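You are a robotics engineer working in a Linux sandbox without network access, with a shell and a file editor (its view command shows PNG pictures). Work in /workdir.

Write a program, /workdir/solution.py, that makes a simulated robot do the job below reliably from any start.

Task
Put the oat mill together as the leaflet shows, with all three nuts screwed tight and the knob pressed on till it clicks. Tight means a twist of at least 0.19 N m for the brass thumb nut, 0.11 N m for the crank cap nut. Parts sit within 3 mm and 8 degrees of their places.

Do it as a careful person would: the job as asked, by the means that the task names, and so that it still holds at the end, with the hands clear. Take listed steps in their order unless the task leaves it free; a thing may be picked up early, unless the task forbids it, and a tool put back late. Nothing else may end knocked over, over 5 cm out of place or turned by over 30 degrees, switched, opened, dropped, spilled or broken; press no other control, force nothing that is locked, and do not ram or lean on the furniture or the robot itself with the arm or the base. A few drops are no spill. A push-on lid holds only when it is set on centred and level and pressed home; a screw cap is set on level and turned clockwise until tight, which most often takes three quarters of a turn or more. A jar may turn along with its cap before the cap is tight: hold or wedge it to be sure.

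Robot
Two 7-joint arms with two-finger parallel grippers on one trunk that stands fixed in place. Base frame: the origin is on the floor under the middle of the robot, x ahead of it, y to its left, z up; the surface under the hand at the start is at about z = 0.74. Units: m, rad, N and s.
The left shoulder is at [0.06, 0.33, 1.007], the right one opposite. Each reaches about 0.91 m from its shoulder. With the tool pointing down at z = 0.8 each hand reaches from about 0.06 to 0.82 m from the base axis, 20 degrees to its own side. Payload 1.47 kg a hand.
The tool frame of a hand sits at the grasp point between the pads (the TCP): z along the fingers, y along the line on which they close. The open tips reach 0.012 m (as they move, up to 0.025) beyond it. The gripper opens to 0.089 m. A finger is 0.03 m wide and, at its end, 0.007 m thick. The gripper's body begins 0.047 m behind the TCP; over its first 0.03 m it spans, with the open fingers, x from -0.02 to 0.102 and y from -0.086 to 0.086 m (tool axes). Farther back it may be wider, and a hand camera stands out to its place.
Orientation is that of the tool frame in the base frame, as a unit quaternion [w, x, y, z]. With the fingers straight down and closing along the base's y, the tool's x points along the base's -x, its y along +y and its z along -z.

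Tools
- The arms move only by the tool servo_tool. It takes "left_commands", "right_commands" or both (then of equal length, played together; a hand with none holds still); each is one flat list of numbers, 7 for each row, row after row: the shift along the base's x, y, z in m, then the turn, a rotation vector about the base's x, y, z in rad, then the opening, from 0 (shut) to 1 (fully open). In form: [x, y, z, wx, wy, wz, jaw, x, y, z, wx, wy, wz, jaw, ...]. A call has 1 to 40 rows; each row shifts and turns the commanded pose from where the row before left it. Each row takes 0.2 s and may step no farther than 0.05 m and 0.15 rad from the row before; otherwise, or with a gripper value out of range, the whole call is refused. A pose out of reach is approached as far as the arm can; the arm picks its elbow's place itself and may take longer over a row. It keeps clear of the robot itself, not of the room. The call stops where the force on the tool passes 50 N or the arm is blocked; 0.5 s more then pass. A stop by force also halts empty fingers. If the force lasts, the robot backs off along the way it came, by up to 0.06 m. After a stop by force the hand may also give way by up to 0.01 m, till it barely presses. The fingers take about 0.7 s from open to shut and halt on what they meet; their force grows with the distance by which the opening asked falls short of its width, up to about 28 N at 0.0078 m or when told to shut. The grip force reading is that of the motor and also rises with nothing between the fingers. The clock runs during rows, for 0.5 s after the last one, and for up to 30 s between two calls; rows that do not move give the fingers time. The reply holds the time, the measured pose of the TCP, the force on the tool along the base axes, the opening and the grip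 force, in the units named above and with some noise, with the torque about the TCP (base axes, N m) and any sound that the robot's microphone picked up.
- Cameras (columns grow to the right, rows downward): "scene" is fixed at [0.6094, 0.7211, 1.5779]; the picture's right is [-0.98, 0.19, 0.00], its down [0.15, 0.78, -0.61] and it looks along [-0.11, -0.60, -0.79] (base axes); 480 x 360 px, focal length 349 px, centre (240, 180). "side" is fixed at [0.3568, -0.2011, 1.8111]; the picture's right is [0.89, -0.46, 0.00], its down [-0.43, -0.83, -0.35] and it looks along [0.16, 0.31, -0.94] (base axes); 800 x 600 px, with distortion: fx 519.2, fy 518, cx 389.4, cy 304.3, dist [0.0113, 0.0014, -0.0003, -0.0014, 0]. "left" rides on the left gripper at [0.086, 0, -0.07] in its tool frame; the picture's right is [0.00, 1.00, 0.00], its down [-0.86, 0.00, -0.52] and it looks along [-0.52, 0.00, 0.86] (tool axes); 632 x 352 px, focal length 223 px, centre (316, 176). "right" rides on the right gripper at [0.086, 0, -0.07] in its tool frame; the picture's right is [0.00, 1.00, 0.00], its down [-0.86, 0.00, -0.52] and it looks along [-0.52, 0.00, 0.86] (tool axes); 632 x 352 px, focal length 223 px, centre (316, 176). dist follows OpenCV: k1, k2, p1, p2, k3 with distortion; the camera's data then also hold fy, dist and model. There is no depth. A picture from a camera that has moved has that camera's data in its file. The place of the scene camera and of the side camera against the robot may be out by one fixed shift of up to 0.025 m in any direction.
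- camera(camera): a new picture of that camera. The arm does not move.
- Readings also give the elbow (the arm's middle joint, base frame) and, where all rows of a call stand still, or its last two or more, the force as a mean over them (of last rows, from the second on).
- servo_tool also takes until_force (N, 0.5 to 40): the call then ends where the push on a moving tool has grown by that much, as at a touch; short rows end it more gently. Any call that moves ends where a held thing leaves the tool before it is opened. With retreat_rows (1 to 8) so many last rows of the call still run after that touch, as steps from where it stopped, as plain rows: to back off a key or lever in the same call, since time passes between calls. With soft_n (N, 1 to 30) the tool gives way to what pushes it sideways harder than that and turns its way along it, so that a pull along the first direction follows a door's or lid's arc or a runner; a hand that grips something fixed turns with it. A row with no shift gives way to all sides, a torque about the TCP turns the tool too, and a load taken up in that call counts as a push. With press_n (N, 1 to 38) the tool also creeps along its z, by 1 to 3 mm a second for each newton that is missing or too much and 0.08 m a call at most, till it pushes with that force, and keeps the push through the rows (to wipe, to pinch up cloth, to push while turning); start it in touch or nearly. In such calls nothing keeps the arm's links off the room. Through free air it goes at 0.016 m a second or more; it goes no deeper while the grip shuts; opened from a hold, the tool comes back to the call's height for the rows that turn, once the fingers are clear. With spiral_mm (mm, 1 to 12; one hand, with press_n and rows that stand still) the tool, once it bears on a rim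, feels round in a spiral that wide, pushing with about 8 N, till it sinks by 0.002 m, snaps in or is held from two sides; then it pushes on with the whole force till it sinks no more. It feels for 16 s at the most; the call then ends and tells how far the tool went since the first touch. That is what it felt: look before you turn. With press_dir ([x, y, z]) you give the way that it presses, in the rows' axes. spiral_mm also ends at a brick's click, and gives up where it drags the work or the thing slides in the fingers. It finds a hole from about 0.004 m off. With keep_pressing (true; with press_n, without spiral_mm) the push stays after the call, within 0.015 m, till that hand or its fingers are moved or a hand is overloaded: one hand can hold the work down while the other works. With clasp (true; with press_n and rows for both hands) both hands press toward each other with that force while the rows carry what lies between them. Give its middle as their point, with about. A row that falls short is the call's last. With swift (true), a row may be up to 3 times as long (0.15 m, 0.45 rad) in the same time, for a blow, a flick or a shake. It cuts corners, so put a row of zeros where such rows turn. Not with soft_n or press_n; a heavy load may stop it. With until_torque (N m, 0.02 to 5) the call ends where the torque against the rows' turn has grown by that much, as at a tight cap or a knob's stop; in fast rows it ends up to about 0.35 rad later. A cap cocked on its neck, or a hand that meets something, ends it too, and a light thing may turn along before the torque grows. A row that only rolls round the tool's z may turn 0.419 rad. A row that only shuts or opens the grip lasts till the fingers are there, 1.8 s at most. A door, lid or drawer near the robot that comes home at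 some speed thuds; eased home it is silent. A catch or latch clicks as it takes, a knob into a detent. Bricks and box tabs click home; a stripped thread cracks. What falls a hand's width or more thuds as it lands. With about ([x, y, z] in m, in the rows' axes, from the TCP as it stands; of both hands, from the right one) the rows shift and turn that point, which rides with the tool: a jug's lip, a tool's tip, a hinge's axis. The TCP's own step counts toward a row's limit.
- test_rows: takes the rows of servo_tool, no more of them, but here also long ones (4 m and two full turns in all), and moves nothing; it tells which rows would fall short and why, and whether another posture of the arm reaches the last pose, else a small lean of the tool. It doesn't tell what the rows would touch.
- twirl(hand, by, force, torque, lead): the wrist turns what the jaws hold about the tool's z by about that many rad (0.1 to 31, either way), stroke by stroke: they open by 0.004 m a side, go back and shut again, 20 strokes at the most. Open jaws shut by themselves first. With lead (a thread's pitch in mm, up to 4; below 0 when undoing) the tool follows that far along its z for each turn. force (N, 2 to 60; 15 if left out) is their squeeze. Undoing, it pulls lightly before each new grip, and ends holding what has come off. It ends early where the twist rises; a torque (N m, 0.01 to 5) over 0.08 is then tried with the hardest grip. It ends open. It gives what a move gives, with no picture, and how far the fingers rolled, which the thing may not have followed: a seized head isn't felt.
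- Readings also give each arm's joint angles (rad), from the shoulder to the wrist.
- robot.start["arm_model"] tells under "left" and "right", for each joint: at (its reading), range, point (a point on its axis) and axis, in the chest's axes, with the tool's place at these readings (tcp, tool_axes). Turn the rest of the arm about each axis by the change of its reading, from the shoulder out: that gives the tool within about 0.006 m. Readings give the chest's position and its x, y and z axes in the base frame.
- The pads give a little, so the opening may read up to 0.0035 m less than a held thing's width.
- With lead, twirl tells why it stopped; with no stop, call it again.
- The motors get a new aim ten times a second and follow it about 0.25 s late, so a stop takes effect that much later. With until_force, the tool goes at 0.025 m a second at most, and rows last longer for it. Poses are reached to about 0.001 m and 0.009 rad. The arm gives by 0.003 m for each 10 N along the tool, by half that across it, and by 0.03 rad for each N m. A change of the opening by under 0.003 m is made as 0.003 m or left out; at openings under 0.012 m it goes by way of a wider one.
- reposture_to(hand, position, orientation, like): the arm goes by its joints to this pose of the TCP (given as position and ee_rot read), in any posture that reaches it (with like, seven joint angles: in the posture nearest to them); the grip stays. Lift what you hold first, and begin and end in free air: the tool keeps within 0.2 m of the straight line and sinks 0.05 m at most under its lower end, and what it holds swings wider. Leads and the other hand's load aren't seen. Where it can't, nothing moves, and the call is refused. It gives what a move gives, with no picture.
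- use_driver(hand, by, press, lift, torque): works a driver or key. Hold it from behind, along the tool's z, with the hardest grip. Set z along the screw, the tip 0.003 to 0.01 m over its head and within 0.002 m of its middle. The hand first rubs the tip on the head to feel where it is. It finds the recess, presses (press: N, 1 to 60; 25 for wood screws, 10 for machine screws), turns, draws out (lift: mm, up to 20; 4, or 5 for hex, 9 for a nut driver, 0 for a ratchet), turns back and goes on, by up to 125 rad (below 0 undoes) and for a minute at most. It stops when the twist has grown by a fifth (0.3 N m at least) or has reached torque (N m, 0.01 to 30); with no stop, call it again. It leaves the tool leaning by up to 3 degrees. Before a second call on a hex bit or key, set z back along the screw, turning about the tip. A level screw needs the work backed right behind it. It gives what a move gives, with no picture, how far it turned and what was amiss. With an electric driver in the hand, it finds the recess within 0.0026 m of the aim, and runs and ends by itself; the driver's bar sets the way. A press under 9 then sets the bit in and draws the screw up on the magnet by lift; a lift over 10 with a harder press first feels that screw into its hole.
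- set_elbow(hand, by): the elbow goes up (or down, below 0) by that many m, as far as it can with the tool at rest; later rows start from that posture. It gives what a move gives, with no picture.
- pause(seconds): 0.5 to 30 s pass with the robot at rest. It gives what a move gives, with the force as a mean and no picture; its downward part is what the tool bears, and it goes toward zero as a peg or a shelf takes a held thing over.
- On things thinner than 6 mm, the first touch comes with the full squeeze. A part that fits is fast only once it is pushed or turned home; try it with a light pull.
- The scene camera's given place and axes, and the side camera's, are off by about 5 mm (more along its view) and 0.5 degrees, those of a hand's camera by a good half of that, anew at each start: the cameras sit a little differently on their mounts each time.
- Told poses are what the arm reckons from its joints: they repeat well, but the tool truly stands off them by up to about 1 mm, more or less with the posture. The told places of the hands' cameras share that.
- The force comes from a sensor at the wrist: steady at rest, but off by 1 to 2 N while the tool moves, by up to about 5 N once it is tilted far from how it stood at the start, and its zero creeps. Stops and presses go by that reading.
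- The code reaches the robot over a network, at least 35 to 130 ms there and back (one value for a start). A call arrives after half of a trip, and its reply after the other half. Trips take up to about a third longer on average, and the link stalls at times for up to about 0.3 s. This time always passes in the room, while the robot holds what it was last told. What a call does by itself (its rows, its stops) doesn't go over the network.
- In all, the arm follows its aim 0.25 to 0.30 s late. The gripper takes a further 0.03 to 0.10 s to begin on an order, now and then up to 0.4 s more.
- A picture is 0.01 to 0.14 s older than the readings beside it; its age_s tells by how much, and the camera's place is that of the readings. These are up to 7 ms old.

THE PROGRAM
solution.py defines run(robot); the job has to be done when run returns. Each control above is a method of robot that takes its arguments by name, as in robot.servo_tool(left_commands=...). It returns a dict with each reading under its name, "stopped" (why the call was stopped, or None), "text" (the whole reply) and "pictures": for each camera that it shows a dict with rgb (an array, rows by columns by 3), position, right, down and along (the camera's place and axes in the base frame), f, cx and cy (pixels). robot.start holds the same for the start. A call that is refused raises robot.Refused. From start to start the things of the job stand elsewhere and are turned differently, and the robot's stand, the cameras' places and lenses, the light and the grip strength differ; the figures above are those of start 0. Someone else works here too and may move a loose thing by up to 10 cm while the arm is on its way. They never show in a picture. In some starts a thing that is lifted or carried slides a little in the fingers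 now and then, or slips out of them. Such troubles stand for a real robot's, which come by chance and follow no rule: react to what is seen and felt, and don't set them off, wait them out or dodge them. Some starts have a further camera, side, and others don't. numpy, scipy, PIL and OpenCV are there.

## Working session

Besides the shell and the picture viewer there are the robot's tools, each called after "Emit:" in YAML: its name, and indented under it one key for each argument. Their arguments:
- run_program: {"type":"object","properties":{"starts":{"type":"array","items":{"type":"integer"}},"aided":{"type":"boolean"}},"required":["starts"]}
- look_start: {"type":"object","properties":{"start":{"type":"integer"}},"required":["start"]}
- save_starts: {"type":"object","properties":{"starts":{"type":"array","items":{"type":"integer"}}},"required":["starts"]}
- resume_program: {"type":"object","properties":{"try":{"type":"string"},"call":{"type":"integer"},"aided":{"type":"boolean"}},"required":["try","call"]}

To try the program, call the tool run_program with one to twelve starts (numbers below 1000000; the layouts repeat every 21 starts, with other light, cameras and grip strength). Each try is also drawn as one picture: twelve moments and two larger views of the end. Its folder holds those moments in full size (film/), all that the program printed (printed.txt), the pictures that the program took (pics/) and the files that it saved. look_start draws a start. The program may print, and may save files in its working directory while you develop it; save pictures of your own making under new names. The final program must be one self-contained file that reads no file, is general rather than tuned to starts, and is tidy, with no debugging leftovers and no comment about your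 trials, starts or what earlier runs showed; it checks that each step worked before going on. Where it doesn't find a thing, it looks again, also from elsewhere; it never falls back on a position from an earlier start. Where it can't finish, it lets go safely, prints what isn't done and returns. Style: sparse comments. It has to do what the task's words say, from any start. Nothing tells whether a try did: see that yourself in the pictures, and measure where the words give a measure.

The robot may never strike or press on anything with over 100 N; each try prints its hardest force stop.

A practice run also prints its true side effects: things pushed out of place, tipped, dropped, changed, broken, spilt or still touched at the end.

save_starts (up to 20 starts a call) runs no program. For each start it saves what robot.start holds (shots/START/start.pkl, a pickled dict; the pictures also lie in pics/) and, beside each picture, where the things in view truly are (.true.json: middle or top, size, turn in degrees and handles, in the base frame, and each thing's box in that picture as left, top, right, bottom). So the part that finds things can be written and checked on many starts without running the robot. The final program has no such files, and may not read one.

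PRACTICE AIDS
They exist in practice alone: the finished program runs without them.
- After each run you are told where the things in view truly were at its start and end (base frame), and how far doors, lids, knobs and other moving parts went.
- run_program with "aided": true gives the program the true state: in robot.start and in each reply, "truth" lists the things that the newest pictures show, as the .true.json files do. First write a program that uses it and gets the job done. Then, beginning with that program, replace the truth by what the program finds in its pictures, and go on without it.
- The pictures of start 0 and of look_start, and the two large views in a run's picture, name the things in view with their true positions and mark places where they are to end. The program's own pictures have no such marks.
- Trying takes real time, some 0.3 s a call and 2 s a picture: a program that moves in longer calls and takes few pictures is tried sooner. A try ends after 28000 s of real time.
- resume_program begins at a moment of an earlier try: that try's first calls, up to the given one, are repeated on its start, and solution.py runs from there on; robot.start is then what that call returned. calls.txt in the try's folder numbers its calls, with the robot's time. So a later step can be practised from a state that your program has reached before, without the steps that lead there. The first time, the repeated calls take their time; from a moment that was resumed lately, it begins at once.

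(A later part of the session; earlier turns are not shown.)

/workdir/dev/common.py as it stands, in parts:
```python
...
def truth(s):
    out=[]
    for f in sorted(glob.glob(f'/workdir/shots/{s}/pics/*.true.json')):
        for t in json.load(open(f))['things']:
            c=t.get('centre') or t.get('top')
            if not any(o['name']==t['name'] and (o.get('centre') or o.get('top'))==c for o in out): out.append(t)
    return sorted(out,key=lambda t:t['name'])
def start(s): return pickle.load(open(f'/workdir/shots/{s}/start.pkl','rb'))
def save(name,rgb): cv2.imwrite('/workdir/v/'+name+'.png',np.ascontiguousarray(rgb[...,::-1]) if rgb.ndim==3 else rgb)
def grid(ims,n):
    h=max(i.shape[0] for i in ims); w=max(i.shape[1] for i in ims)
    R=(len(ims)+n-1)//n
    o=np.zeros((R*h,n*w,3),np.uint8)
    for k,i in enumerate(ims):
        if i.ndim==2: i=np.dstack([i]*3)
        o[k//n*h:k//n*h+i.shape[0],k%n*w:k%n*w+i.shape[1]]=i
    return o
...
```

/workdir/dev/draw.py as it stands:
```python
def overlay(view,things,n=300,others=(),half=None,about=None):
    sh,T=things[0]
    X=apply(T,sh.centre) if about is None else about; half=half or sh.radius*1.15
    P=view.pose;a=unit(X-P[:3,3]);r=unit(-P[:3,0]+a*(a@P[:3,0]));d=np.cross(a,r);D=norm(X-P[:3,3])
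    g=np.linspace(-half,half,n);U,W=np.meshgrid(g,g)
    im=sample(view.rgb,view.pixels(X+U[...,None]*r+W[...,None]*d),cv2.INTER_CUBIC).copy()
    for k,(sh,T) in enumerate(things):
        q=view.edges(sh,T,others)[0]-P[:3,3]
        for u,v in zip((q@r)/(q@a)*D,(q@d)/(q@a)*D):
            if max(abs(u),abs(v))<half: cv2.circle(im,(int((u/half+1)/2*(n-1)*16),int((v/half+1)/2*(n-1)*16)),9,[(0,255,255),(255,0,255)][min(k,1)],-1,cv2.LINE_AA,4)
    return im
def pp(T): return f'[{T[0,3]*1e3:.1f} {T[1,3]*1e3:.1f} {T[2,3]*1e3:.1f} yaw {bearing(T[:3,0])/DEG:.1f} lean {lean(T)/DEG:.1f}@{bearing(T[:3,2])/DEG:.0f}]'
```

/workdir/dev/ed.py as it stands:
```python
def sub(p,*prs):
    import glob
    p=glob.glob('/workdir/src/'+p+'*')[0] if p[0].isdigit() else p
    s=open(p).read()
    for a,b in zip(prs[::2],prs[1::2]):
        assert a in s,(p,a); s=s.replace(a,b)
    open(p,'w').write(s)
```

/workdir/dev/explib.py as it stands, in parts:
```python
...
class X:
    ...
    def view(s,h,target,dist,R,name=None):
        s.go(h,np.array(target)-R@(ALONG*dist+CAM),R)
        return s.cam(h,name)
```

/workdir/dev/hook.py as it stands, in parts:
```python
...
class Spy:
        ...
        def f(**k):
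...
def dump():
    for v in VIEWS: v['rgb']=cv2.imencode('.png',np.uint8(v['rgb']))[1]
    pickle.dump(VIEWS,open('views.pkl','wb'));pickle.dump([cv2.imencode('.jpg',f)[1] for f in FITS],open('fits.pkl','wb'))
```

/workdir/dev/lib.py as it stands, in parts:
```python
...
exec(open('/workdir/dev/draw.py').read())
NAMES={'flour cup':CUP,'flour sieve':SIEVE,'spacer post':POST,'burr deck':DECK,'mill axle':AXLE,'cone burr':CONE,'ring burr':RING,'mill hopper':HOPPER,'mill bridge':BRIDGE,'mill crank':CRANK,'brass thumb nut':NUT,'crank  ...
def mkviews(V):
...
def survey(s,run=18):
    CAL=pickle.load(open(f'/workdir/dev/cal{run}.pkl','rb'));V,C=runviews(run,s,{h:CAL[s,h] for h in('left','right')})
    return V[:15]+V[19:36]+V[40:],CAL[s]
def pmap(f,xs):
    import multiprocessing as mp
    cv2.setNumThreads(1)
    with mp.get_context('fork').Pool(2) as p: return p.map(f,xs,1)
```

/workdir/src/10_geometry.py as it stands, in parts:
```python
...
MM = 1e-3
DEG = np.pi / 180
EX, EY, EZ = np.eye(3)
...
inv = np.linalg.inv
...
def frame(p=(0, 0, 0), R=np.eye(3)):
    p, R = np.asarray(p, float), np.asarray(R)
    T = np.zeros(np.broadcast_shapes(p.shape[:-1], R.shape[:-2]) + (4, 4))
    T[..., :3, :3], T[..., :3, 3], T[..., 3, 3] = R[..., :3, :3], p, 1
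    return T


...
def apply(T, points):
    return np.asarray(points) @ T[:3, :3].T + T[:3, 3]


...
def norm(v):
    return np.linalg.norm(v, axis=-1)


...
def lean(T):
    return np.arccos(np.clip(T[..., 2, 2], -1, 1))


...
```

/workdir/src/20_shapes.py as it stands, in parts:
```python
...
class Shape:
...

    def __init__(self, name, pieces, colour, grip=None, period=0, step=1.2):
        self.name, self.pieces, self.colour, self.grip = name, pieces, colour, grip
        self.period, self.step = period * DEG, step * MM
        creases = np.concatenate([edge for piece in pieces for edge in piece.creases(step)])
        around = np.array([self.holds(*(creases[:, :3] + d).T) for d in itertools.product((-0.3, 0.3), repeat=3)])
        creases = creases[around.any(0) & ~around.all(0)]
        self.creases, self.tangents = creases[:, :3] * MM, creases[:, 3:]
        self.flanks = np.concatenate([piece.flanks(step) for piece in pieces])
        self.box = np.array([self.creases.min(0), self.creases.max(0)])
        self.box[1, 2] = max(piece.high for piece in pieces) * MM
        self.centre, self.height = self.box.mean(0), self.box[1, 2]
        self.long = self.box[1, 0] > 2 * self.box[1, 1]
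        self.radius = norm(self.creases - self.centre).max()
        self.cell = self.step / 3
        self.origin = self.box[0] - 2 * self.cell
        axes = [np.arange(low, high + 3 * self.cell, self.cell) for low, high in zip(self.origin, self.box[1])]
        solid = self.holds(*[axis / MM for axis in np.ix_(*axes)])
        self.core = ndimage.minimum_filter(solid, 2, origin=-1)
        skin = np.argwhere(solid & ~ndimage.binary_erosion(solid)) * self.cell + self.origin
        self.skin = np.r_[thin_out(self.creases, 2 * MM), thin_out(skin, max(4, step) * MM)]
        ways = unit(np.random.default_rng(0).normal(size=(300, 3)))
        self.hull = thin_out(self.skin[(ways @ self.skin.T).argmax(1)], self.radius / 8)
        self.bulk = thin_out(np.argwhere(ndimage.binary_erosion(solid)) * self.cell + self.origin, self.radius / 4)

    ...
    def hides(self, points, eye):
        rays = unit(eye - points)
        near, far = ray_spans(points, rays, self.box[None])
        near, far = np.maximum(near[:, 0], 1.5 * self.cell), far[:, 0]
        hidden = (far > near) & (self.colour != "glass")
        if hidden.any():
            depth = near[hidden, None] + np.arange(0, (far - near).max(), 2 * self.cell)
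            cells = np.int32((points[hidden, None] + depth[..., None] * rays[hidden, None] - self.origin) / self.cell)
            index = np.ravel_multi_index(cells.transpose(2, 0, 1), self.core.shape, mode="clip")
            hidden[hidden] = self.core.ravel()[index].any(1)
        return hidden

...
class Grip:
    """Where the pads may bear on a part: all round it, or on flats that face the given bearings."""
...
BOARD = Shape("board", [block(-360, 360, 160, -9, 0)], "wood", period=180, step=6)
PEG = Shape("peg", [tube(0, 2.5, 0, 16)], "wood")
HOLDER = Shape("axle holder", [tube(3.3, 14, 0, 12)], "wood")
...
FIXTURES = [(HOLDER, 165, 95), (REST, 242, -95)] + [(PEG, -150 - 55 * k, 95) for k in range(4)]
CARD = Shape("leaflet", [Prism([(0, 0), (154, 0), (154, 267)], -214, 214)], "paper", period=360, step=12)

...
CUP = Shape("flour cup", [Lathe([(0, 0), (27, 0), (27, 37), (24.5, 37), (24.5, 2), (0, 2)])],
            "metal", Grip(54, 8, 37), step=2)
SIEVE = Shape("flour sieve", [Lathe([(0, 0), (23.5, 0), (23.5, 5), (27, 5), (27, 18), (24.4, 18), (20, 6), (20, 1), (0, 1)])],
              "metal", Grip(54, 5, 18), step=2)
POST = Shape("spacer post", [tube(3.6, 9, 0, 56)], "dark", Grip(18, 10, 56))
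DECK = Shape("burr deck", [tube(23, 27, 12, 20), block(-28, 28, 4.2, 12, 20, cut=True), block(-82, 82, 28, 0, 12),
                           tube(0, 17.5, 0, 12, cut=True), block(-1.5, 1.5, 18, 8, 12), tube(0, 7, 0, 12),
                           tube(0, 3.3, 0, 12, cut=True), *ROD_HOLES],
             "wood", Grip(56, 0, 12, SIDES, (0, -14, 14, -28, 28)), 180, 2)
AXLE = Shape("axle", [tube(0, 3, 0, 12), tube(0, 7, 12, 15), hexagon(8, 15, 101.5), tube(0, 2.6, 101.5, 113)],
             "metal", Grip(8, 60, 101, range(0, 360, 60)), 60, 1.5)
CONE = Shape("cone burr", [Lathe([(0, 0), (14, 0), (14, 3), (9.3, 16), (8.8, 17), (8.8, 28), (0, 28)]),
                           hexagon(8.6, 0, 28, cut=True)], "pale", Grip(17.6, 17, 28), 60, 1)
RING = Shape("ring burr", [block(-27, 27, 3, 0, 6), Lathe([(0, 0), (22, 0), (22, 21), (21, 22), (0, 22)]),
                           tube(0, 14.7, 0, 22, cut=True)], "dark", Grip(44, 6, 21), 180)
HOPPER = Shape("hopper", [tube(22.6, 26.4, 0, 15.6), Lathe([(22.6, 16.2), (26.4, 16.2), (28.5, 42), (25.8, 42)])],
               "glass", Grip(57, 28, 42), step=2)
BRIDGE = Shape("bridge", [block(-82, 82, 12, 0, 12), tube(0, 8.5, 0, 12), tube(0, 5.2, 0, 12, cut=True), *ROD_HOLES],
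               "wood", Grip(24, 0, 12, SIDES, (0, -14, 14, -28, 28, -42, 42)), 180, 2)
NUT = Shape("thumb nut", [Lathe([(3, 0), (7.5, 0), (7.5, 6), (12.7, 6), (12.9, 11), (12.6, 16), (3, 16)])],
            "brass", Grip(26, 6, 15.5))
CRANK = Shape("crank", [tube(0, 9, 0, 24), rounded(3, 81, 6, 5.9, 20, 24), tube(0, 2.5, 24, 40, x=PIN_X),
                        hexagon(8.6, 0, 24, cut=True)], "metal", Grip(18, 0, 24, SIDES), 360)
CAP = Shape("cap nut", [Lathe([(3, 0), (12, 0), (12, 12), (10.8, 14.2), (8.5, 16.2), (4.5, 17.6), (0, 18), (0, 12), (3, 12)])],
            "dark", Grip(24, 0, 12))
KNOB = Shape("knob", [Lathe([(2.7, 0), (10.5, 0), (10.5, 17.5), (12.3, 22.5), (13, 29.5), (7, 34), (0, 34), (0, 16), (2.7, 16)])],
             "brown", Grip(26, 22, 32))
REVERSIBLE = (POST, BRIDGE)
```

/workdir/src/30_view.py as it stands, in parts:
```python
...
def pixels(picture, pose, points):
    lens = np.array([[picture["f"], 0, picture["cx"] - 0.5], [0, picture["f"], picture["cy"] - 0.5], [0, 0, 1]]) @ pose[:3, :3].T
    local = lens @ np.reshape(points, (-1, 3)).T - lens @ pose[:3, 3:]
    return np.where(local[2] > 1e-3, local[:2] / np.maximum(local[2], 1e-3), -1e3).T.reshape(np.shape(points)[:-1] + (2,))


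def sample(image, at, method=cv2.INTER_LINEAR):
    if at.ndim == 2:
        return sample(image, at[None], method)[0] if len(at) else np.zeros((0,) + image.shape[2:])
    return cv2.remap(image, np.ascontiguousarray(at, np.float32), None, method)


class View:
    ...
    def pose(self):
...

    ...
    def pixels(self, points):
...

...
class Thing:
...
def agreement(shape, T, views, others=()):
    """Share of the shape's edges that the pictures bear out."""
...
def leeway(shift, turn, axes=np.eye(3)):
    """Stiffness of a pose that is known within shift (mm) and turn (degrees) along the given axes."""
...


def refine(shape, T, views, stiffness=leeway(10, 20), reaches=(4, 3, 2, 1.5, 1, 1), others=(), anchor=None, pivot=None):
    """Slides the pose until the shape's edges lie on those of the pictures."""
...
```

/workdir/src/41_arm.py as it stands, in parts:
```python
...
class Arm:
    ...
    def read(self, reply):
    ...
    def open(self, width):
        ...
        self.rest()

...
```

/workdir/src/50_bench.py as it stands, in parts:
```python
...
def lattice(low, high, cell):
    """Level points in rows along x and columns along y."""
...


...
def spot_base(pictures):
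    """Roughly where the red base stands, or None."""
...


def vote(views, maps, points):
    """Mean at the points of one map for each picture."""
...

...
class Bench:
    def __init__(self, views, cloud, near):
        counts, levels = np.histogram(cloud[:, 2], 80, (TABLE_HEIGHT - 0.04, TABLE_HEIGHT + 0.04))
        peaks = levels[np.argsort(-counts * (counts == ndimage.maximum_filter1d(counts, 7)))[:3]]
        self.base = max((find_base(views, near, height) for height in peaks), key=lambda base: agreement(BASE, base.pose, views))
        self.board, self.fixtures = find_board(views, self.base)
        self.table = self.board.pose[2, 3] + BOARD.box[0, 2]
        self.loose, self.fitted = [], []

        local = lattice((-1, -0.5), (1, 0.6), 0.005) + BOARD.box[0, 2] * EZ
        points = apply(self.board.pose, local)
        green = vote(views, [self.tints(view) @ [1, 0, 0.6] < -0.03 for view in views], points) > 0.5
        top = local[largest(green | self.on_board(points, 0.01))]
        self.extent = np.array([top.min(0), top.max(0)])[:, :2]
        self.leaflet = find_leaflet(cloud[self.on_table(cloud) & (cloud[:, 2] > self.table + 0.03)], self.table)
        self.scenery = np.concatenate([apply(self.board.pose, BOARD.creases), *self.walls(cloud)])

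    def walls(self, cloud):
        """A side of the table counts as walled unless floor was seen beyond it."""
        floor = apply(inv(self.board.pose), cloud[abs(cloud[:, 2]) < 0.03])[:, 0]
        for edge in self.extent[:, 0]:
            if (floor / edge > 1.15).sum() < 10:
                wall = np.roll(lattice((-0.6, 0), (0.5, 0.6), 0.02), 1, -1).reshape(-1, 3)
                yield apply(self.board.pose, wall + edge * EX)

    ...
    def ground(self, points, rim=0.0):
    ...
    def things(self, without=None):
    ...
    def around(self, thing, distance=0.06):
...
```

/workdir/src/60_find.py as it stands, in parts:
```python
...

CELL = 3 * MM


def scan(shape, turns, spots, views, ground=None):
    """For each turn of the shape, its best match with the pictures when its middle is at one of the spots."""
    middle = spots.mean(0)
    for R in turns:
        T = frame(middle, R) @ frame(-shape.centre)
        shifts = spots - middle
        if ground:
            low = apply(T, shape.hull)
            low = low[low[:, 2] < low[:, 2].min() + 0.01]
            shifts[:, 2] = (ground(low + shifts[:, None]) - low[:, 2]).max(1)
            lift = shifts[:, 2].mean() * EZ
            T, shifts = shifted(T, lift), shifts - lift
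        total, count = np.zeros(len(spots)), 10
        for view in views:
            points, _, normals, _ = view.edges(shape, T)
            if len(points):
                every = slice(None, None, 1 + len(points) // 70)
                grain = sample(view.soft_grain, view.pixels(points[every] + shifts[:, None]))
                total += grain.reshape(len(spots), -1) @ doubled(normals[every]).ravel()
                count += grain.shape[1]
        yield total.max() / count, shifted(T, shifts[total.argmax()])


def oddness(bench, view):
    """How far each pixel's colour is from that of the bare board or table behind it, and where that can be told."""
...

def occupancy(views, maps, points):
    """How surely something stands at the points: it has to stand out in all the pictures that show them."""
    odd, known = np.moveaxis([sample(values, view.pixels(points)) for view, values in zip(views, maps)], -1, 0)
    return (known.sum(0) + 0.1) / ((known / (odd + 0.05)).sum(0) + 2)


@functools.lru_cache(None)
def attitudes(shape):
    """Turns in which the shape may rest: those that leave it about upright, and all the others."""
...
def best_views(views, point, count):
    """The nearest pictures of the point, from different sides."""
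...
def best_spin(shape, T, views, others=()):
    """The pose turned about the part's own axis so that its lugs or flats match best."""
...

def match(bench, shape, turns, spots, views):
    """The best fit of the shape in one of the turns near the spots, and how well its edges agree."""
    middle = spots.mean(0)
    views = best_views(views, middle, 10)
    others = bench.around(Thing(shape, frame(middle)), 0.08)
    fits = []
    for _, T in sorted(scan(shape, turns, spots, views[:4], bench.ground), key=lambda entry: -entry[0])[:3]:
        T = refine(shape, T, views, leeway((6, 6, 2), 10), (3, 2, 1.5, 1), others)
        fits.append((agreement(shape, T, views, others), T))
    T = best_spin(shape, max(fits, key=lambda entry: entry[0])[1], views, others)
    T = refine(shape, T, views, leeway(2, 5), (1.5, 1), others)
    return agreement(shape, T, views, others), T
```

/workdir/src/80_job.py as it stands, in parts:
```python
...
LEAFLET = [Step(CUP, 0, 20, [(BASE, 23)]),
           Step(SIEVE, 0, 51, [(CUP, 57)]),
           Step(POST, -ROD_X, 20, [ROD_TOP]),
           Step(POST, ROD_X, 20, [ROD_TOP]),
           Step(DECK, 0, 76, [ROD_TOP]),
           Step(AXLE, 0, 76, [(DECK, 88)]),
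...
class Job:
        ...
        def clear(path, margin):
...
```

View /workdir/v/a.png

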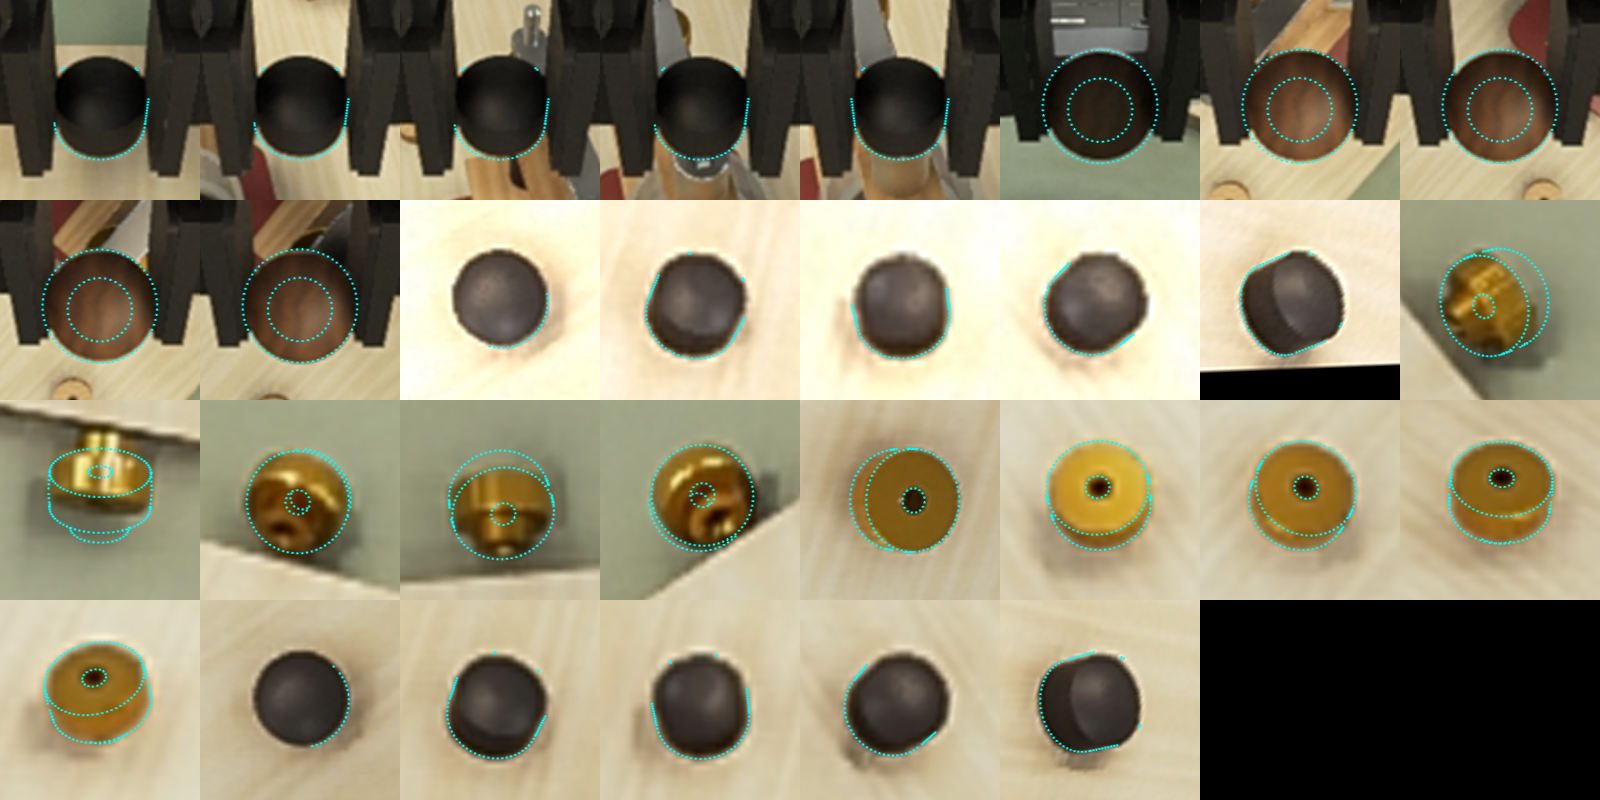

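```bash
cd /workdir/dev && cat > q.py <<'E'
from ed import sub
sub('20',
'def __init__(self, name, pieces, colour, grip=None, period=0, step=1.2):\n        self.name, self.pieces, self.colour, self.grip = name, pieces, colour, grip',
'def __init__(self, name, pieces, grip=None, period=0, step=1.2, opaque=True):\n        self.name, self.pieces, self.grip, self.opaque = name, pieces, grip, opaque',
'(far > near) & (self.colour != "glass")','(far > near) & self.opaque',
'], "wood")','])','"wood", ','','"paper", ','','"red", ','','"metal", ','','"dark", ','','"pale", ','','"brass", ','','"brown", ','',
'"glass", Grip(57, 28, 42), step=2)','Grip(57, 28, 42), step=2, opaque=False)',
'(12, 12), (10.8, 14.2), (8.5, 16.2), (4.5, 17.6), (0, 18)','(12, 12.6), (8.5, 16), (4.5, 17.5), (0, 18)')
sub('50',
'''        green = vote(views, [self.tints(view) @ [1, 0, 0.6] < -0.03 for view in views], points) > 0.5
''','''        tints = [self.tints(view) for view in views]
        green = vote(views, [tint @ [1, 0, 0.6] < -0.03 for tint in tints], points) > 0.5
        floor = vote(views, [tint[..., 0] > tint[..., 2] for tint in tints], points)
''','*self.walls(cloud)])','*self.walls(local[..., 0], floor)])',
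'''    def walls(self, cloud):
        """A side of the table counts as walled unless floor was seen beyond it."""
        floor = apply(inv(self.board.pose), cloud[abs(cloud[:, 2]) < 0.03])[:, 0]
        for edge in self.extent[:, 0]:
            if (floor / edge > 1.15).sum() < 10:
''','''    def walls(self, across, floor):
        """A side of the table counts as walled unless the wooden floor shows beyond it."""
        for edge in self.extent[:, 0]:
            print(round(floor[abs(across - 1.2 * edge) < 0.05].mean(),2),end=' ')
            if floor[abs(across - 1.2 * edge) < 0.05].mean() < 0.4:
''')
s=open('/workdir/src/60_find.py').read()
a=s.index('def occupancy');b=s.index('@functools')
s=s[:a]+s[b:s.index('def match')]+'''class Search:
    """Looks for parts where the pictures show something of their colour that no known thing explains."""

    def __init__(self, bench, views):
        self.bench, self.views = bench, views
        self.odd = [oddness(bench, view) for view in views]
        self.tints = [bench.tints(view) for view in views]
        self.spots = lattice((0.15, -0.75), (1, 0.75), CELL)
        self.spots[..., 2] = bench.ground(self.spots)
        self.layers = [self.probe(self.spots + height * MM * EZ) for height in (7, 18)]

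    def probe(self, points):
        """How surely something stands at the points, by standing out in all pictures that show them; and its colour."""
        at = [view.pixels(points) for view in self.views]
        odd, known = np.moveaxis(list(map(sample, self.odd, at)), -1, 0)
        tints = sum(sample(image, where) * weight[..., None] for image, where, weight in zip(self.tints, at, known))
        count = known.sum(0) + 0.1
        return count / ((known / (odd + 0.05)).sum(0) + 2), tints / count[..., None]

    def unexplained(self, rim):
        mask = np.ones(self.spots.shape[:2], np.uint8)
        for thing in self.bench.things():
            cells = np.int32((thing.skin - self.spots[0, 0])[:, 1::-1] / CELL + 0.5)
            cv2.fillConvexPoly(mask, cv2.convexHull(np.ascontiguousarray(cells)), 0)
        return ndimage.distance_transform_edt(mask) * CELL > rim

    def rate(self, shape, T, views, others):
        """About one where the pictures show the shape at this pose."""
        filled, tints = self.probe(apply(T, shape.bulk))
        return (agreement(shape, T, views, others) / LOOKS[shape].edges * min(1, filled.mean() / LOOKS[shape].filled)
                * min(1, 0.5 + likeness(shape, np.median(tints, axis=0))))

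    def match(self, shape, turns, spots):
        middle = spots.mean(0)
        views = best_views(self.views, middle + 0.015 * EZ, 10)
        others = self.bench.around(Thing(shape, frame(middle)), 0.08)
        guesses = []
        for _, T in sorted(scan(shape, turns, spots, views[:4], self.bench.ground), key=lambda entry: -entry[0]):
            if len(guesses) < 2 + len(turns) ** 0.35 and all(norm(apply(T - other, shape.hull)).max() > 9 * MM for other in guesses):
                guesses.append(T)
        fits = [refine(shape, T, views, leeway((6, 6, 2), 10), (3, 2, 1.5, 1), others) for T in guesses]
        T = best_spin(shape, max(fits, key=lambda T: self.rate(shape, T, views, others)), views, others)
        T = refine(shape, T, views, leeway(2, 5), (1.5, 1), others)
        return self.rate(shape, T, views, others), T

    def find(self, shape):
        promise = np.max([filled * likeness(shape, tints) for filled, tints in self.layers], 0) * self.unexplained(3 * MM)
        promise = cv2.GaussianBlur(promise, (0, 0), 0.6 * shape.box[1, 1] / CELL)
        best, tried = (0.7, None), []
        for _ in range(8):
            distance = norm(self.spots - self.spots.reshape(-1, 3)[promise.argmax()])
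            tried.append(self.spots[distance < 8 * MM + 0.4 * shape.radius])
            promise[distance < 10 * MM + 0.5 * shape.radius] = 0
        for cost, turns, spots in sorted([((k + 1) * (1 + 2.5 * lying), turns, spots) for k, spots in enumerate(tried)
                                          for lying, turns in enumerate(attitudes(shape))], key=lambda entry: entry[0]):
            r = self.match(shape, turns, spots); TRACE.append((cost, *r))
            best = max(best, r, key=lambda entry: entry[0])
            if best[0] > 0.9:
                break
        return None if best[1] is None else Thing(shape, best[1])
TRACE=[]
'''
s=s.replace('CELL = 3 * MM\n','''CELL = 3 * MM

Look = collections.namedtuple("Look", "tints edges filled")
LOOKS = {DECK: Look((0.12, -0.16, -0.22), 0.47, 0.5),
         BRIDGE: Look((0.14, -0.19, -0.23), 0.6, 0.5),
         RING: Look((0.05, -0.96, 0.02), 0.54, 0.5),
         NUT: Look((0.24, -0.54, -0.8), 0.6, 0.5),
         POST: Look((0.07, -1.22, -0.05), 0.6, 0.5),
         KNOB: Look((0.33, -0.9, -0.23), 0.54, 0.5),
         CAP: Look((0.09, -1.09, -0.02), 0.65, 0.5),
         SIEVE: Look((0.02, -0.48, 0.04), 0.47, 0.5),
         CUP: Look((0.05, -0.21, -0.07), 0.5, 0.5),
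         CRANK: Look((0.03, -0.37, 0.02), 0.38, 0.5),
         AXLE: Look((0.08, -0.22, -0.11), 0.41, 0.3),
         CONE: Look((0.02, -0.11, 0), 0.41, 0.3),
         HOPPER: Look((0, -0.15, 0), 0.28, 0.2)}


def likeness(shape, tints):
    usual = np.array(LOOKS[shape].tints)
    return 1 / (1 + norm((tints - usual) / ([0.1, 0.3, 0.1] + 0.25 * abs(usual))) ** 4)
''')
open('/workdir/src/60_find.py','w').write(s)
E
python q.py; cat > f2.py <<'E'
from lib import *
import sys
def job(s):
    V,cloud=survey(s,RUN);t=time.time();b=Bench(V,cloud,spot_base(start(s)['pictures'].values()));S=Search(b,V);out=[];print(s,round(time.time()-t,1),end='; ')
    TR=[(NAMES[t['name']],np.array(t['centre']),t['tilt']) for t in truth(s) if t['name'] in NAMES]
    for sh in LOOKS:
        for k in range(sum(st.shape is sh for st in LEAFLET)):
            t=time.time();TRACE.clear();th=S.find(sh);tr=[(c,round(float(r),2)) for c,r,T in TRACE];T=max(TRACE,key=lambda e:e[1])[2];c=apply(T,sh.centre);vs=best_views(V,c,10)
            fl,col=S.probe(apply(T,sh.bulk));ag=agreement(sh,T,vs,b.around(Thing(sh,T)))
            if th: b.loose.append(th)
            e=min([(norm(c-p)*1e3,lean(T)/DEG-ti) for x,p,ti in TR if x is sh]+[(999,0)])
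            out.append(dict(s=s,name=sh.name,found=bool(th),T=T,err=e,tr=tr,ag=ag,fl=fl.mean(),col=np.median(col,0),t=time.time()-t,im=overlay(vs[0],[(sh,T)],110)))
    return out
RUN=int(sys.argv[1]);R=sum(pmap(job,eval(sys.argv[2])),[]);pickle.dump(R,open(f'found{RUN}.pkl','wb'));print()
for sh in LOOKS:
    r=[x for x in R if x['name']==sh.name];P=lambda f,q:np.percentile([f(x) for x in r],q).round(2)
    print(sh.name,'ag',P(lambda x:x['ag'],[0,15,50]),'fl',P(lambda x:x['fl'],[0,15,50]),'col',np.median([x['col'] for x in r],0).round(2),np.std([x['col'] for x in r],0).round(2),'t',P(lambda x:x['t'],[50,100]))
for x in R:
    if not x['found'] or len(x['tr'])>1 or 4<x['err'][0]<999 and (x['err'][0]<40 or x['name'] not in('spacer post','thumb nut')) or x['err'][0]<40 and abs(x['err'][1])>6: print(x['s'],x['name'],x['found'],np.round(x['err']),x['tr'])
save('a',grid([x['im'] for x in R],17))
E
time python f2.py 18 'range(12)'
```

```text
Still running in the background as job /tmp/bash_jobs.1000/9727dda7b69e (pid 4416).
```

```bash
cat /tmp/bash_jobs.1000/9727dda7b69e/std* | cut -c1-220
```

```text
real	11m52.498s
user	22m2.213s
sys	0m2.012s
0.41 0.08 1 11.4; 0.41 0.07 2 11.3; 0.34 0.02 3 10.1; 0.86 0.63 5 11.4; 0.3 0.0 8 10.5; 0.48 0.13 9 11.8; 0.37 0.08 11 11.4; 0.51 0.6 0 12.3; 0.47 0.27 4 11.4; 0.39 0.07 6 11.7; 0.39 0.09 7 11.1; 0.55 0.2 10 10.9; 
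burr deck ag [0.27 0.46 0.47] fl [0.86 0.93 0.96] col [ 0.12 -0.2  -0.22] [0.03 0.05 0.02] t [ 38.9  126.87]
bridge ag [0.55 0.59 0.65] fl [0.69 0.9  0.94] col [ 0.14 -0.21 -0.23] [0.02 0.05 0.02] t [2.04 7.04]
ring burr ag [0.5  0.53 0.56] fl [0.92 0.93 0.95] col [ 0.06 -0.98  0.01] [0.06 0.12 0.04] t [ 2.42 46.44]
thumb nut ag [0.4  0.57 0.63] fl [0.69 0.89 0.93] col [ 0.22 -0.56 -0.8 ] [0.03 0.15 0.08] t [0.37 7.96]
spacer post ag [0.22 0.66 0.69] fl [0.48 0.9  0.94] col [ 0.09 -1.23 -0.06] [0.06 0.12 0.03] t [ 0.95 10.15]
knob ag [0.49 0.51 0.55] fl [0.62 0.91 0.95] col [ 0.31 -0.82 -0.25] [0.03 0.11 0.03] t [2.1  2.58]
cap nut ag [0.71 0.72 0.73] fl [0.94 0.94 0.95] col [ 0.09 -1.1  -0.03] [0.03 0.07 0.03] t [0.35 1.66]
flour sieve ag [0.44 0.47 0.49] fl [0.91 0.92 0.93] col [ 0.01 -0.48  0.01] [0.03 0.05 0.03] t [0.55 0.74]
flour cup ag [0.45 0.47 0.52] fl [0.67 0.73 0.78] col [ 0.06 -0.28 -0.08] [0.02 0.05 0.02] t [0.68 9.16]
crank ag [0.34 0.38 0.4 ] fl [0.77 0.89 0.91] col [ 0.02 -0.34  0.01] [0.03 0.06 0.03] t [ 5.47 62.06]
axle ag [0.31 0.32 0.35] fl [0.76 0.8  0.9 ] col [ 0.1  -0.25 -0.13] [0.03 0.07 0.04] t [13.75 16.95]
cone burr ag [0.38 0.4  0.42] fl [0.61 0.63 0.71] col [ 0.02 -0.14  0.  ] [0.02 0.04 0.02] t [0.85 1.75]
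hopper ag [0.14 0.28 0.33] fl [0.37 0.42 0.52] col [-0.01 -0.16  0.  ] [0.03 0.07 0.03] t [ 0.96 32.7 ]
0 burr deck False [178. 132.] [(1.0, 0.43), (2.0, 0.48), (3.0, 0.31), (3.5, 0.37), (4.0, 0.3), (5.0, 0.39), (6.0, 0.21), (7.0, 0.41), (7.0, 0.33), (8.0, 0.25), (10.5, 0.55), (14.0, 0.28), (17.5, 0.55), (21.0, 0.49), (24.
0 bridge True [1. 0.] [(1.0, 0.38), (2.0, 0.31), (3.0, 1.09)]
0 ring burr True [0. 1.] [(1.0, 0.62), (2.0, 0.62), (3.0, 1.06)]
0 spacer post True [0. 1.] [(1.0, 0.22), (2.0, 1.19)]
0 spacer post True [1. 1.] [(1.0, 0.22), (2.0, 1.04)]
0 spacer post True [0. 1.] [(1.0, 0.22), (2.0, 0.98)]
0 spacer post True [0. 1.] [(1.0, 0.22), (2.0, 1.19)]
0 knob True [999   0] [(1.0, 0.33), (2.0, 0.31), (3.0, 0.28), (3.5, 0.97)]
0 flour cup True [1. 1.] [(1.0, 0.14), (2.0, 0.1), (3.0, 0.12), (3.5, 0.47), (4.0, 0.07), (5.0, 0.43), (6.0, 0.19), (7.0, 0.4), (7.0, 0.12), (8.0, 1.04)]
0 axle True [268.  85.] [(1.0, 0.07), (2.0, 0.13), (3.0, 0.03), (3.5, 0.57), (4.0, 0.04), (5.0, 0.03), (6.0, 0.41), (7.0, 0.38), (7.0, 0.05), (8.0, 0.07), (10.5, 0.37), (14.0, 0.69), (17.5, 0.92)]
1 burr deck True [1. 1.] [(1.0, 0.45), (2.0, 0.53), (3.0, 0.27), (3.5, 0.48), (4.0, 0.25), (5.0, 1.01)]
1 bridge True [1. 0.] [(1.0, 0.78), (2.0, 1.16)]
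1 ring burr True [1. 0.] [(1.0, 0.5), (2.0, 0.99)]
1 spacer post True [1. 0.] [(1.0, 0.23), (2.0, 1.19)]
1 spacer post True [1. 0.] [(1.0, 0.23), (2.0, 1.19)]
1 spacer post True [1. 0.] [(1.0, 0.23), (2.0, 1.16)]
1 spacer post True [1. 1.] [(1.0, 0.23), (2.0, 1.13)]
1 knob True [999   0] [(1.0, 0.54), (2.0, 0.35), (3.0, 0.32), (3.5, 0.97)]
1 axle True [293.  85.] [(1.0, 0.16), (2.0, 0.27), (3.0, 0.13), (3.5, 0.37), (4.0, -0.01), (5.0, 0.03), (6.0, 0.26), (7.0, 0.43), (7.0, 0.09), (8.0, 0.05), (10.5, 0.61), (14.0, 0.74), (17.5, 0.48), (21.0, 0.38), (24.5, 0
2 burr deck True [1. 0.] [(1.0, 0.35), (2.0, 0.37), (3.0, 0.4), (3.5, 0.48), (4.0, 0.38), (5.0, 0.25), (6.0, 1.01)]
2 bridge True [1. 3.] [(1.0, 0.67), (2.0, 0.54), (3.0, 0.96)]
2 spacer post True [1. 1.] [(1.0, 0.19), (2.0, 1.11)]
2 spacer post True [1. 0.] [(1.0, 0.19), (2.0, 1.17)]
2 spacer post True [2. 1.] [(1.0, 0.19), (2.0, 0.08), (3.0, 0.11), (3.5, 0.18), (4.0, 1.19)]
2 knob True [999   0] [(1.0, 0.43), (2.0, 0.43), (3.0, 0.14), (3.5, 1.22)]
2 axle True [256.  89.] [(1.0, 0.06), (2.0, 0.28), (3.0, 0.03), (3.5, 0.4), (4.0, 0.17), (5.0, 0.01), (6.0, 0.18), (7.0, 0.63), (7.0, 0.11), (8.0, 0.08), (10.5, 0.28), (14.0, 0.83), (17.5, 0.8), (21.0, 0.89), (24.5, 0.87
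3 burr deck True [1. 0.] [(1.0, 0.37), (2.0, 0.6), (3.0, 0.27), (3.5, 0.41), (4.0, 0.39), (5.0, 0.1), (6.0, 1.09)]
3 spacer post True [1. 0.] [(1.0, 0.19), (2.0, 1.2)]
3 spacer post True [1. 1.] [(1.0, 0.19), (2.0, 0.1), (3.0, 1.14)]
3 knob True [999   0] [(1.0, 0.33), (2.0, 0.36), (3.0, 0.05), (3.5, 1.0)]
3 axle True [0. 0.] [(1.0, 0.22), (2.0, 0.05), (3.0, 0.2), (3.5, 0.58), (4.0, 0.07), (5.0, 0.3), (6.0, 0.04), (7.0, 0.49), (7.0, 1.04)]
3 cone burr True [1. 2.] [(1.0, 0.18), (2.0, 0.97)]
4 burr deck True [1. 0.] [(1.0, 0.35), (2.0, 0.36), (3.0, 0.39), (3.5, 0.46), (4.0, 0.36), (5.0, 0.29), (6.0, 0.3), (7.0, 0.45), (7.0, 1.01)]
4 ring burr True [2. 3.] [(1.0, 0.56), (2.0, 0.93)]
4 spacer post True [2. 0.] [(1.0, 0.18), (2.0, 1.15)]
4 spacer post True [2. 0.] [(1.0, 0.18), (2.0, 1.11)]
4 spacer post True [1. 0.] [(1.0, 0.18), (2.0, 1.17)]
4 spacer post True [2. 1.] [(1.0, 0.18), (2.0, 1.06)]
4 knob True [999   0] [(1.0, 0.27), (2.0, 0.13), (3.0, 0.27), (3.5, 0.91)]
4 axle True [190.  84.] [(1.0, 0.04), (2.0, 0.21), (3.0, 0.19), (3.5, 0.52), (4.0, 0.09), (5.0, 0.11), (6.0, -0.01), (7.0, 0.81), (7.0, 0.06), (8.0, 0.04), (10.5, 0.34), (14.0, 0.69), (17.5, 0.35), (21.0, 0.33), (24.5, 0
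5 burr deck True [1. 0.] [(1.0, 0.35), (2.0, 0.39), (3.0, 0.34), (3.5, 0.5), (4.0, 0.34), (5.0, 0.36), (6.0, 0.99)]
5 bridge True [1. 0.] [(1.0, 0.64), (2.0, 0.51), (3.0, 0.93)]
5 ring burr True [2. 2.] [(1.0, 0.61), (2.0, 0.59), (3.0, 0.62), (3.5, 0.61), (4.0, 0.35), (5.0, 0.35), (6.0, 0.22), (7.0, 0.61), (7.0, 0.79), (8.0, 0.78), (10.5, 0.61), (14.0, 0.24), (17.5, 0.3), (21.0, 0.23), (24.5, 0.
5 spacer post True [1. 2.] [(1.0, 0.2), (2.0, 0.1), (3.0, 0.1), (3.5, 0.23), (4.0, 0.09), (5.0, 0.09), (6.0, 0.1), (7.0, 0.2), (7.0, 0.08), (8.0, 0.96)]
5 spacer post False [680.  92.] [(1.0, 0.2), (2.0, 0.1), (3.0, 0.1), (3.5, 0.23), (4.0, 0.09), (5.0, 0.09), (6.0, 0.1), (7.0, 0.2), (7.0, 0.08), (8.0, 0.17), (10.5, 0.32), (14.0, 0.2), (17.5, 0.31), (21.0, 0.23), (24.5, 
5 spacer post False [680.  92.] [(1.0, 0.2), (2.0, 0.1), (3.0, 0.1), (3.5, 0.23), (4.0, 0.09), (5.0, 0.09), (6.0, 0.1), (7.0, 0.2), (7.0, 0.08), (8.0, 0.17), (10.5, 0.32), (14.0, 0.2), (17.5, 0.31), (21.0, 0.23), (24.5, 
5 knob True [999   0] [(1.0, 0.29), (2.0, 0.21), (3.0, 0.28), (3.5, 0.91)]
5 cap nut True [1. 1.] [(1.0, 0.26), (2.0, 0.32), (3.0, 0.41), (3.5, 0.35), (4.0, 1.16)]
5 flour cup True [3. 6.] [(1.0, 0.19), (2.0, 0.09), (3.0, 0.9)]
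5 crank True [2. 0.] [(1.0, 0.05), (2.0, 1.07)]
5 axle True [243.  90.] [(1.0, 0.09), (2.0, 0.23), (3.0, 0.18), (3.5, 0.32), (4.0, 0.07), (5.0, 0.34), (6.0, 0.09), (7.0, 0.68), (7.0, 0.33), (8.0, 0.18), (10.5, 0.32), (14.0, 0.23), (17.5, 0.32), (21.0, 0.62), (24.5, 0.
5 hopper False [105.  91.] [(1.0, 0.17), (2.0, 0.22), (3.0, 0.26), (3.5, 0.27), (4.0, 0.16), (5.0, 0.1), (6.0, 0.11), (7.0, 0.06), (7.0, 0.23), (8.0, 0.15), (10.5, 0.24), (14.0, 0.43), (17.5, 0.25), (21.0, 0.19), (24.5, 
6 burr deck True [0. 1.] [(1.0, 0.41), (2.0, 0.47), (3.0, 0.3), (3.5, 0.48), (4.0, 0.32), (5.0, 0.31), (6.0, 1.0)]
6 ring burr True [1. 0.] [(1.0, 0.48), (2.0, 0.25), (3.0, 1.11)]
6 thumb nut False [  6. -39.] [(1.0, 0.65), (2.0, 0.65), (3.0, 0.37), (3.5, 0.65), (4.0, 0.55), (5.0, 0.63), (6.0, 0.08), (7.0, 0.65), (7.0, 0.65), (8.0, 0.04), (10.5, 0.28), (14.0, 0.66), (17.5, 0.66), (21.0, 0.39), (24
6 spacer post True [1. 0.] [(1.0, 0.35), (2.0, 0.21), (3.0, 1.26)]
6 spacer post True [1. 0.] [(1.0, 0.35), (2.0, 0.21), (3.0, 0.32), (3.5, 0.88), (4.0, 1.14)]
6 spacer post True [1. 0.] [(1.0, 0.35), (2.0, 0.21), (3.0, 0.32), (3.5, 0.88), (4.0, 1.15)]
6 spacer post True [1. 0.] [(1.0, 0.35), (2.0, 0.21), (3.0, 0.32), (3.5, 0.88), (4.0, 0.07), (5.0, 0.11), (6.0, 0.09), (7.0, 0.2), (7.0, 1.15)]
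6 knob True [999   0] [(1.0, 0.22), (2.0, 0.4), (3.0, 0.24), (3.5, 0.97)]
6 cap nut True [1. 0.] [(1.0, 0.26), (2.0, 1.1)]
6 axle True [272.  89.] [(1.0, 0.09), (2.0, 0.11), (3.0, 0.26), (3.5, 0.52), (4.0, 0.19), (5.0, 0.14), (6.0, 0.26), (7.0, 0.68), (7.0, 0.1), (8.0, 0.17), (10.5, 0.72), (14.0, 0.47), (17.5, 0.65), (21.0, 0.37), (24.5, 0.4
7 burr deck True [1. 0.] [(1.0, 0.44), (2.0, 0.29), (3.0, 0.35), (3.5, 0.43), (4.0, 0.43), (5.0, 0.39), (6.0, 0.29), (7.0, 0.43), (7.0, 1.04)]
7 spacer post True [1. 1.] [(1.0, 0.22), (2.0, 1.14)]
7 spacer post True [1. 1.] [(1.0, 0.22), (2.0, 1.26)]
7 spacer post True [1. 1.] [(1.0, 0.22), (2.0, 1.15)]
7 spacer post True [1. 1.] [(1.0, 0.22), (2.0, 1.14)]
7 knob True [999   0] [(1.0, 0.34), (2.0, 0.19), (3.0, 0.37), (3.5, 1.09)]
7 crank True [2. 2.] [(1.0, 0.39), (2.0, 0.48), (3.0, 0.14), (3.5, 0.58), (4.0, 0.39), (5.0, 0.21), (6.0, 0.7), (7.0, 0.97)]
7 axle True [246.  86.] [(1.0, 0.13), (2.0, 0.21), (3.0, 0.14), (3.5, 0.69), (4.0, 0.15), (5.0, 0.25), (6.0, 0.02), (7.0, 0.34), (7.0, -0.01), (8.0, 0.06), (10.5, 0.97)]
8 burr deck True [0. 0.] [(1.0, 0.4), (2.0, 0.36), (3.0, 0.42), (3.5, 0.5), (4.0, 0.45), (5.0, 0.22), (6.0, 1.08)]
8 spacer post True [1. 0.] [(1.0, 0.19), (2.0, 1.23)]
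8 spacer post True [1. 0.] [(1.0, 0.19), (2.0, 1.11)]
8 spacer post True [1. 0.] [(1.0, 0.19), (2.0, 0.18), (3.0, 1.23)]
8 knob True [999   0] [(1.0, 0.26), (2.0, 0.24), (3.0, 0.25), (3.5, 1.17)]
8 axle True [251.  89.] [(1.0, 0.04), (2.0, 0.06), (3.0, 0.25), (3.5, 0.24), (4.0, 0.06), (5.0, 0.23), (6.0, 0.14), (7.0, 0.43), (7.0, 0.17), (8.0, 0.21), (10.5, 0.73), (14.0, 0.54), (17.5, 0.76), (21.0, 0.5), (24.5, 1.1
8 cone burr True [0. 1.] [(1.0, 0.27), (2.0, 1.08)]
9 burr deck True [1. 0.] [(1.0, 0.37), (2.0, 0.45), (3.0, 0.25), (3.5, 0.44), (4.0, 0.28), (5.0, 0.17), (6.0, 0.28), (7.0, 0.52), (7.0, 1.01)]
9 spacer post True [1. 0.] [(1.0, 0.21), (2.0, 1.15)]
9 spacer post True [1. 1.] [(1.0, 0.21), (2.0, 1.21)]
9 spacer post True [1. 0.] [(1.0, 0.21), (2.0, 1.16)]
9 spacer post True [1. 0.] [(1.0, 0.21), (2.0, 1.21)]
9 knob True [999   0] [(1.0, 0.47), (2.0, 0.07), (3.0, 0.38), (3.5, 1.04)]
9 flour cup True [2. 1.] [(1.0, 0.09), (2.0, 0.12), (3.0, 1.07)]
9 axle True [221.  89.] [(1.0, 0.14), (2.0, 0.24), (3.0, 0.03), (3.5, 0.65), (4.0, 0.1), (5.0, 0.24), (6.0, 0.03), (7.0, 0.73), (7.0, 0.2), (8.0, 0.25), (10.5, 0.78), (14.0, 0.44), (17.5, 0.69), (21.0, 0.8), (24.5, 0.8),
10 burr deck True [1. 0.] [(1.0, 0.4), (2.0, 0.27), (3.0, 0.38), (3.5, 0.33), (4.0, 0.35), (5.0, 0.26), (6.0, 1.14)]
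10 ring burr True [2. 0.] [(1.0, 0.54), (2.0, 1.04)]
10 spacer post True [1. 1.] [(1.0, 0.18), (2.0, 1.17)]
10 spacer post True [2. 0.] [(1.0, 0.18), (2.0, 1.12)]
10 spacer post True [1. 0.] [(1.0, 0.18), (2.0, 1.21)]
10 spacer post True [2. 1.] [(1.0, 0.18), (2.0, 0.07), (3.0, 0.11), (3.5, 0.24), (4.0, 1.19)]
10 knob True [999   0] [(1.0, 0.32), (2.0, 0.22), (3.0, 0.18), (3.5, 1.06)]
10 axle True [266.  88.] [(1.0, 0.03), (2.0, 0.04), (3.0, 0.11), (3.5, 0.53), (4.0, 0.06), (5.0, 0.35), (6.0, 0.3), (7.0, 0.39), (7.0, 0.13), (8.0, -0.02), (10.5, 0.35), (14.0, 0.76), (17.5, 0.85), (21.0, 0.92)]
11 burr deck True [1. 0.] [(1.0, 0.52), (2.0, 0.3), (3.0, 0.38), (3.5, 0.45), (4.0, 0.35), (5.0, 0.18), (6.0, 0.24), (7.0, 0.42), (7.0, 1.05)]
11 spacer post True [1. 0.] [(1.0, 0.24), (2.0, 0.29), (3.0, 1.15)]
11 spacer post True [1. 0.] [(1.0, 0.24), (2.0, 0.29), (3.0, 1.2)]
11 spacer post True [1. 0.] [(1.0, 0.24), (2.0, 0.29), (3.0, 0.19), (3.5, 0.21), (4.0, 0.34), (5.0, 0.12), (6.0, 1.13)]
11 knob True [999   0] [(1.0, 0.27), (2.0, 0.21), (3.0, 0.27), (3.5, 1.07)]
11 axle True [241.  86.] [(1.0, 0.02), (2.0, 0.27), (3.0, 0.13), (3.5, 0.41), (4.0, -0.03), (5.0, 0.2), (6.0, 0.03), (7.0, 0.69), (7.0, 0.27), (8.0, 0.11), (10.5, 0.87), (14.0, 0.48), (17.5, 0.49), (21.0, 0.38), (24.5, 0
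```

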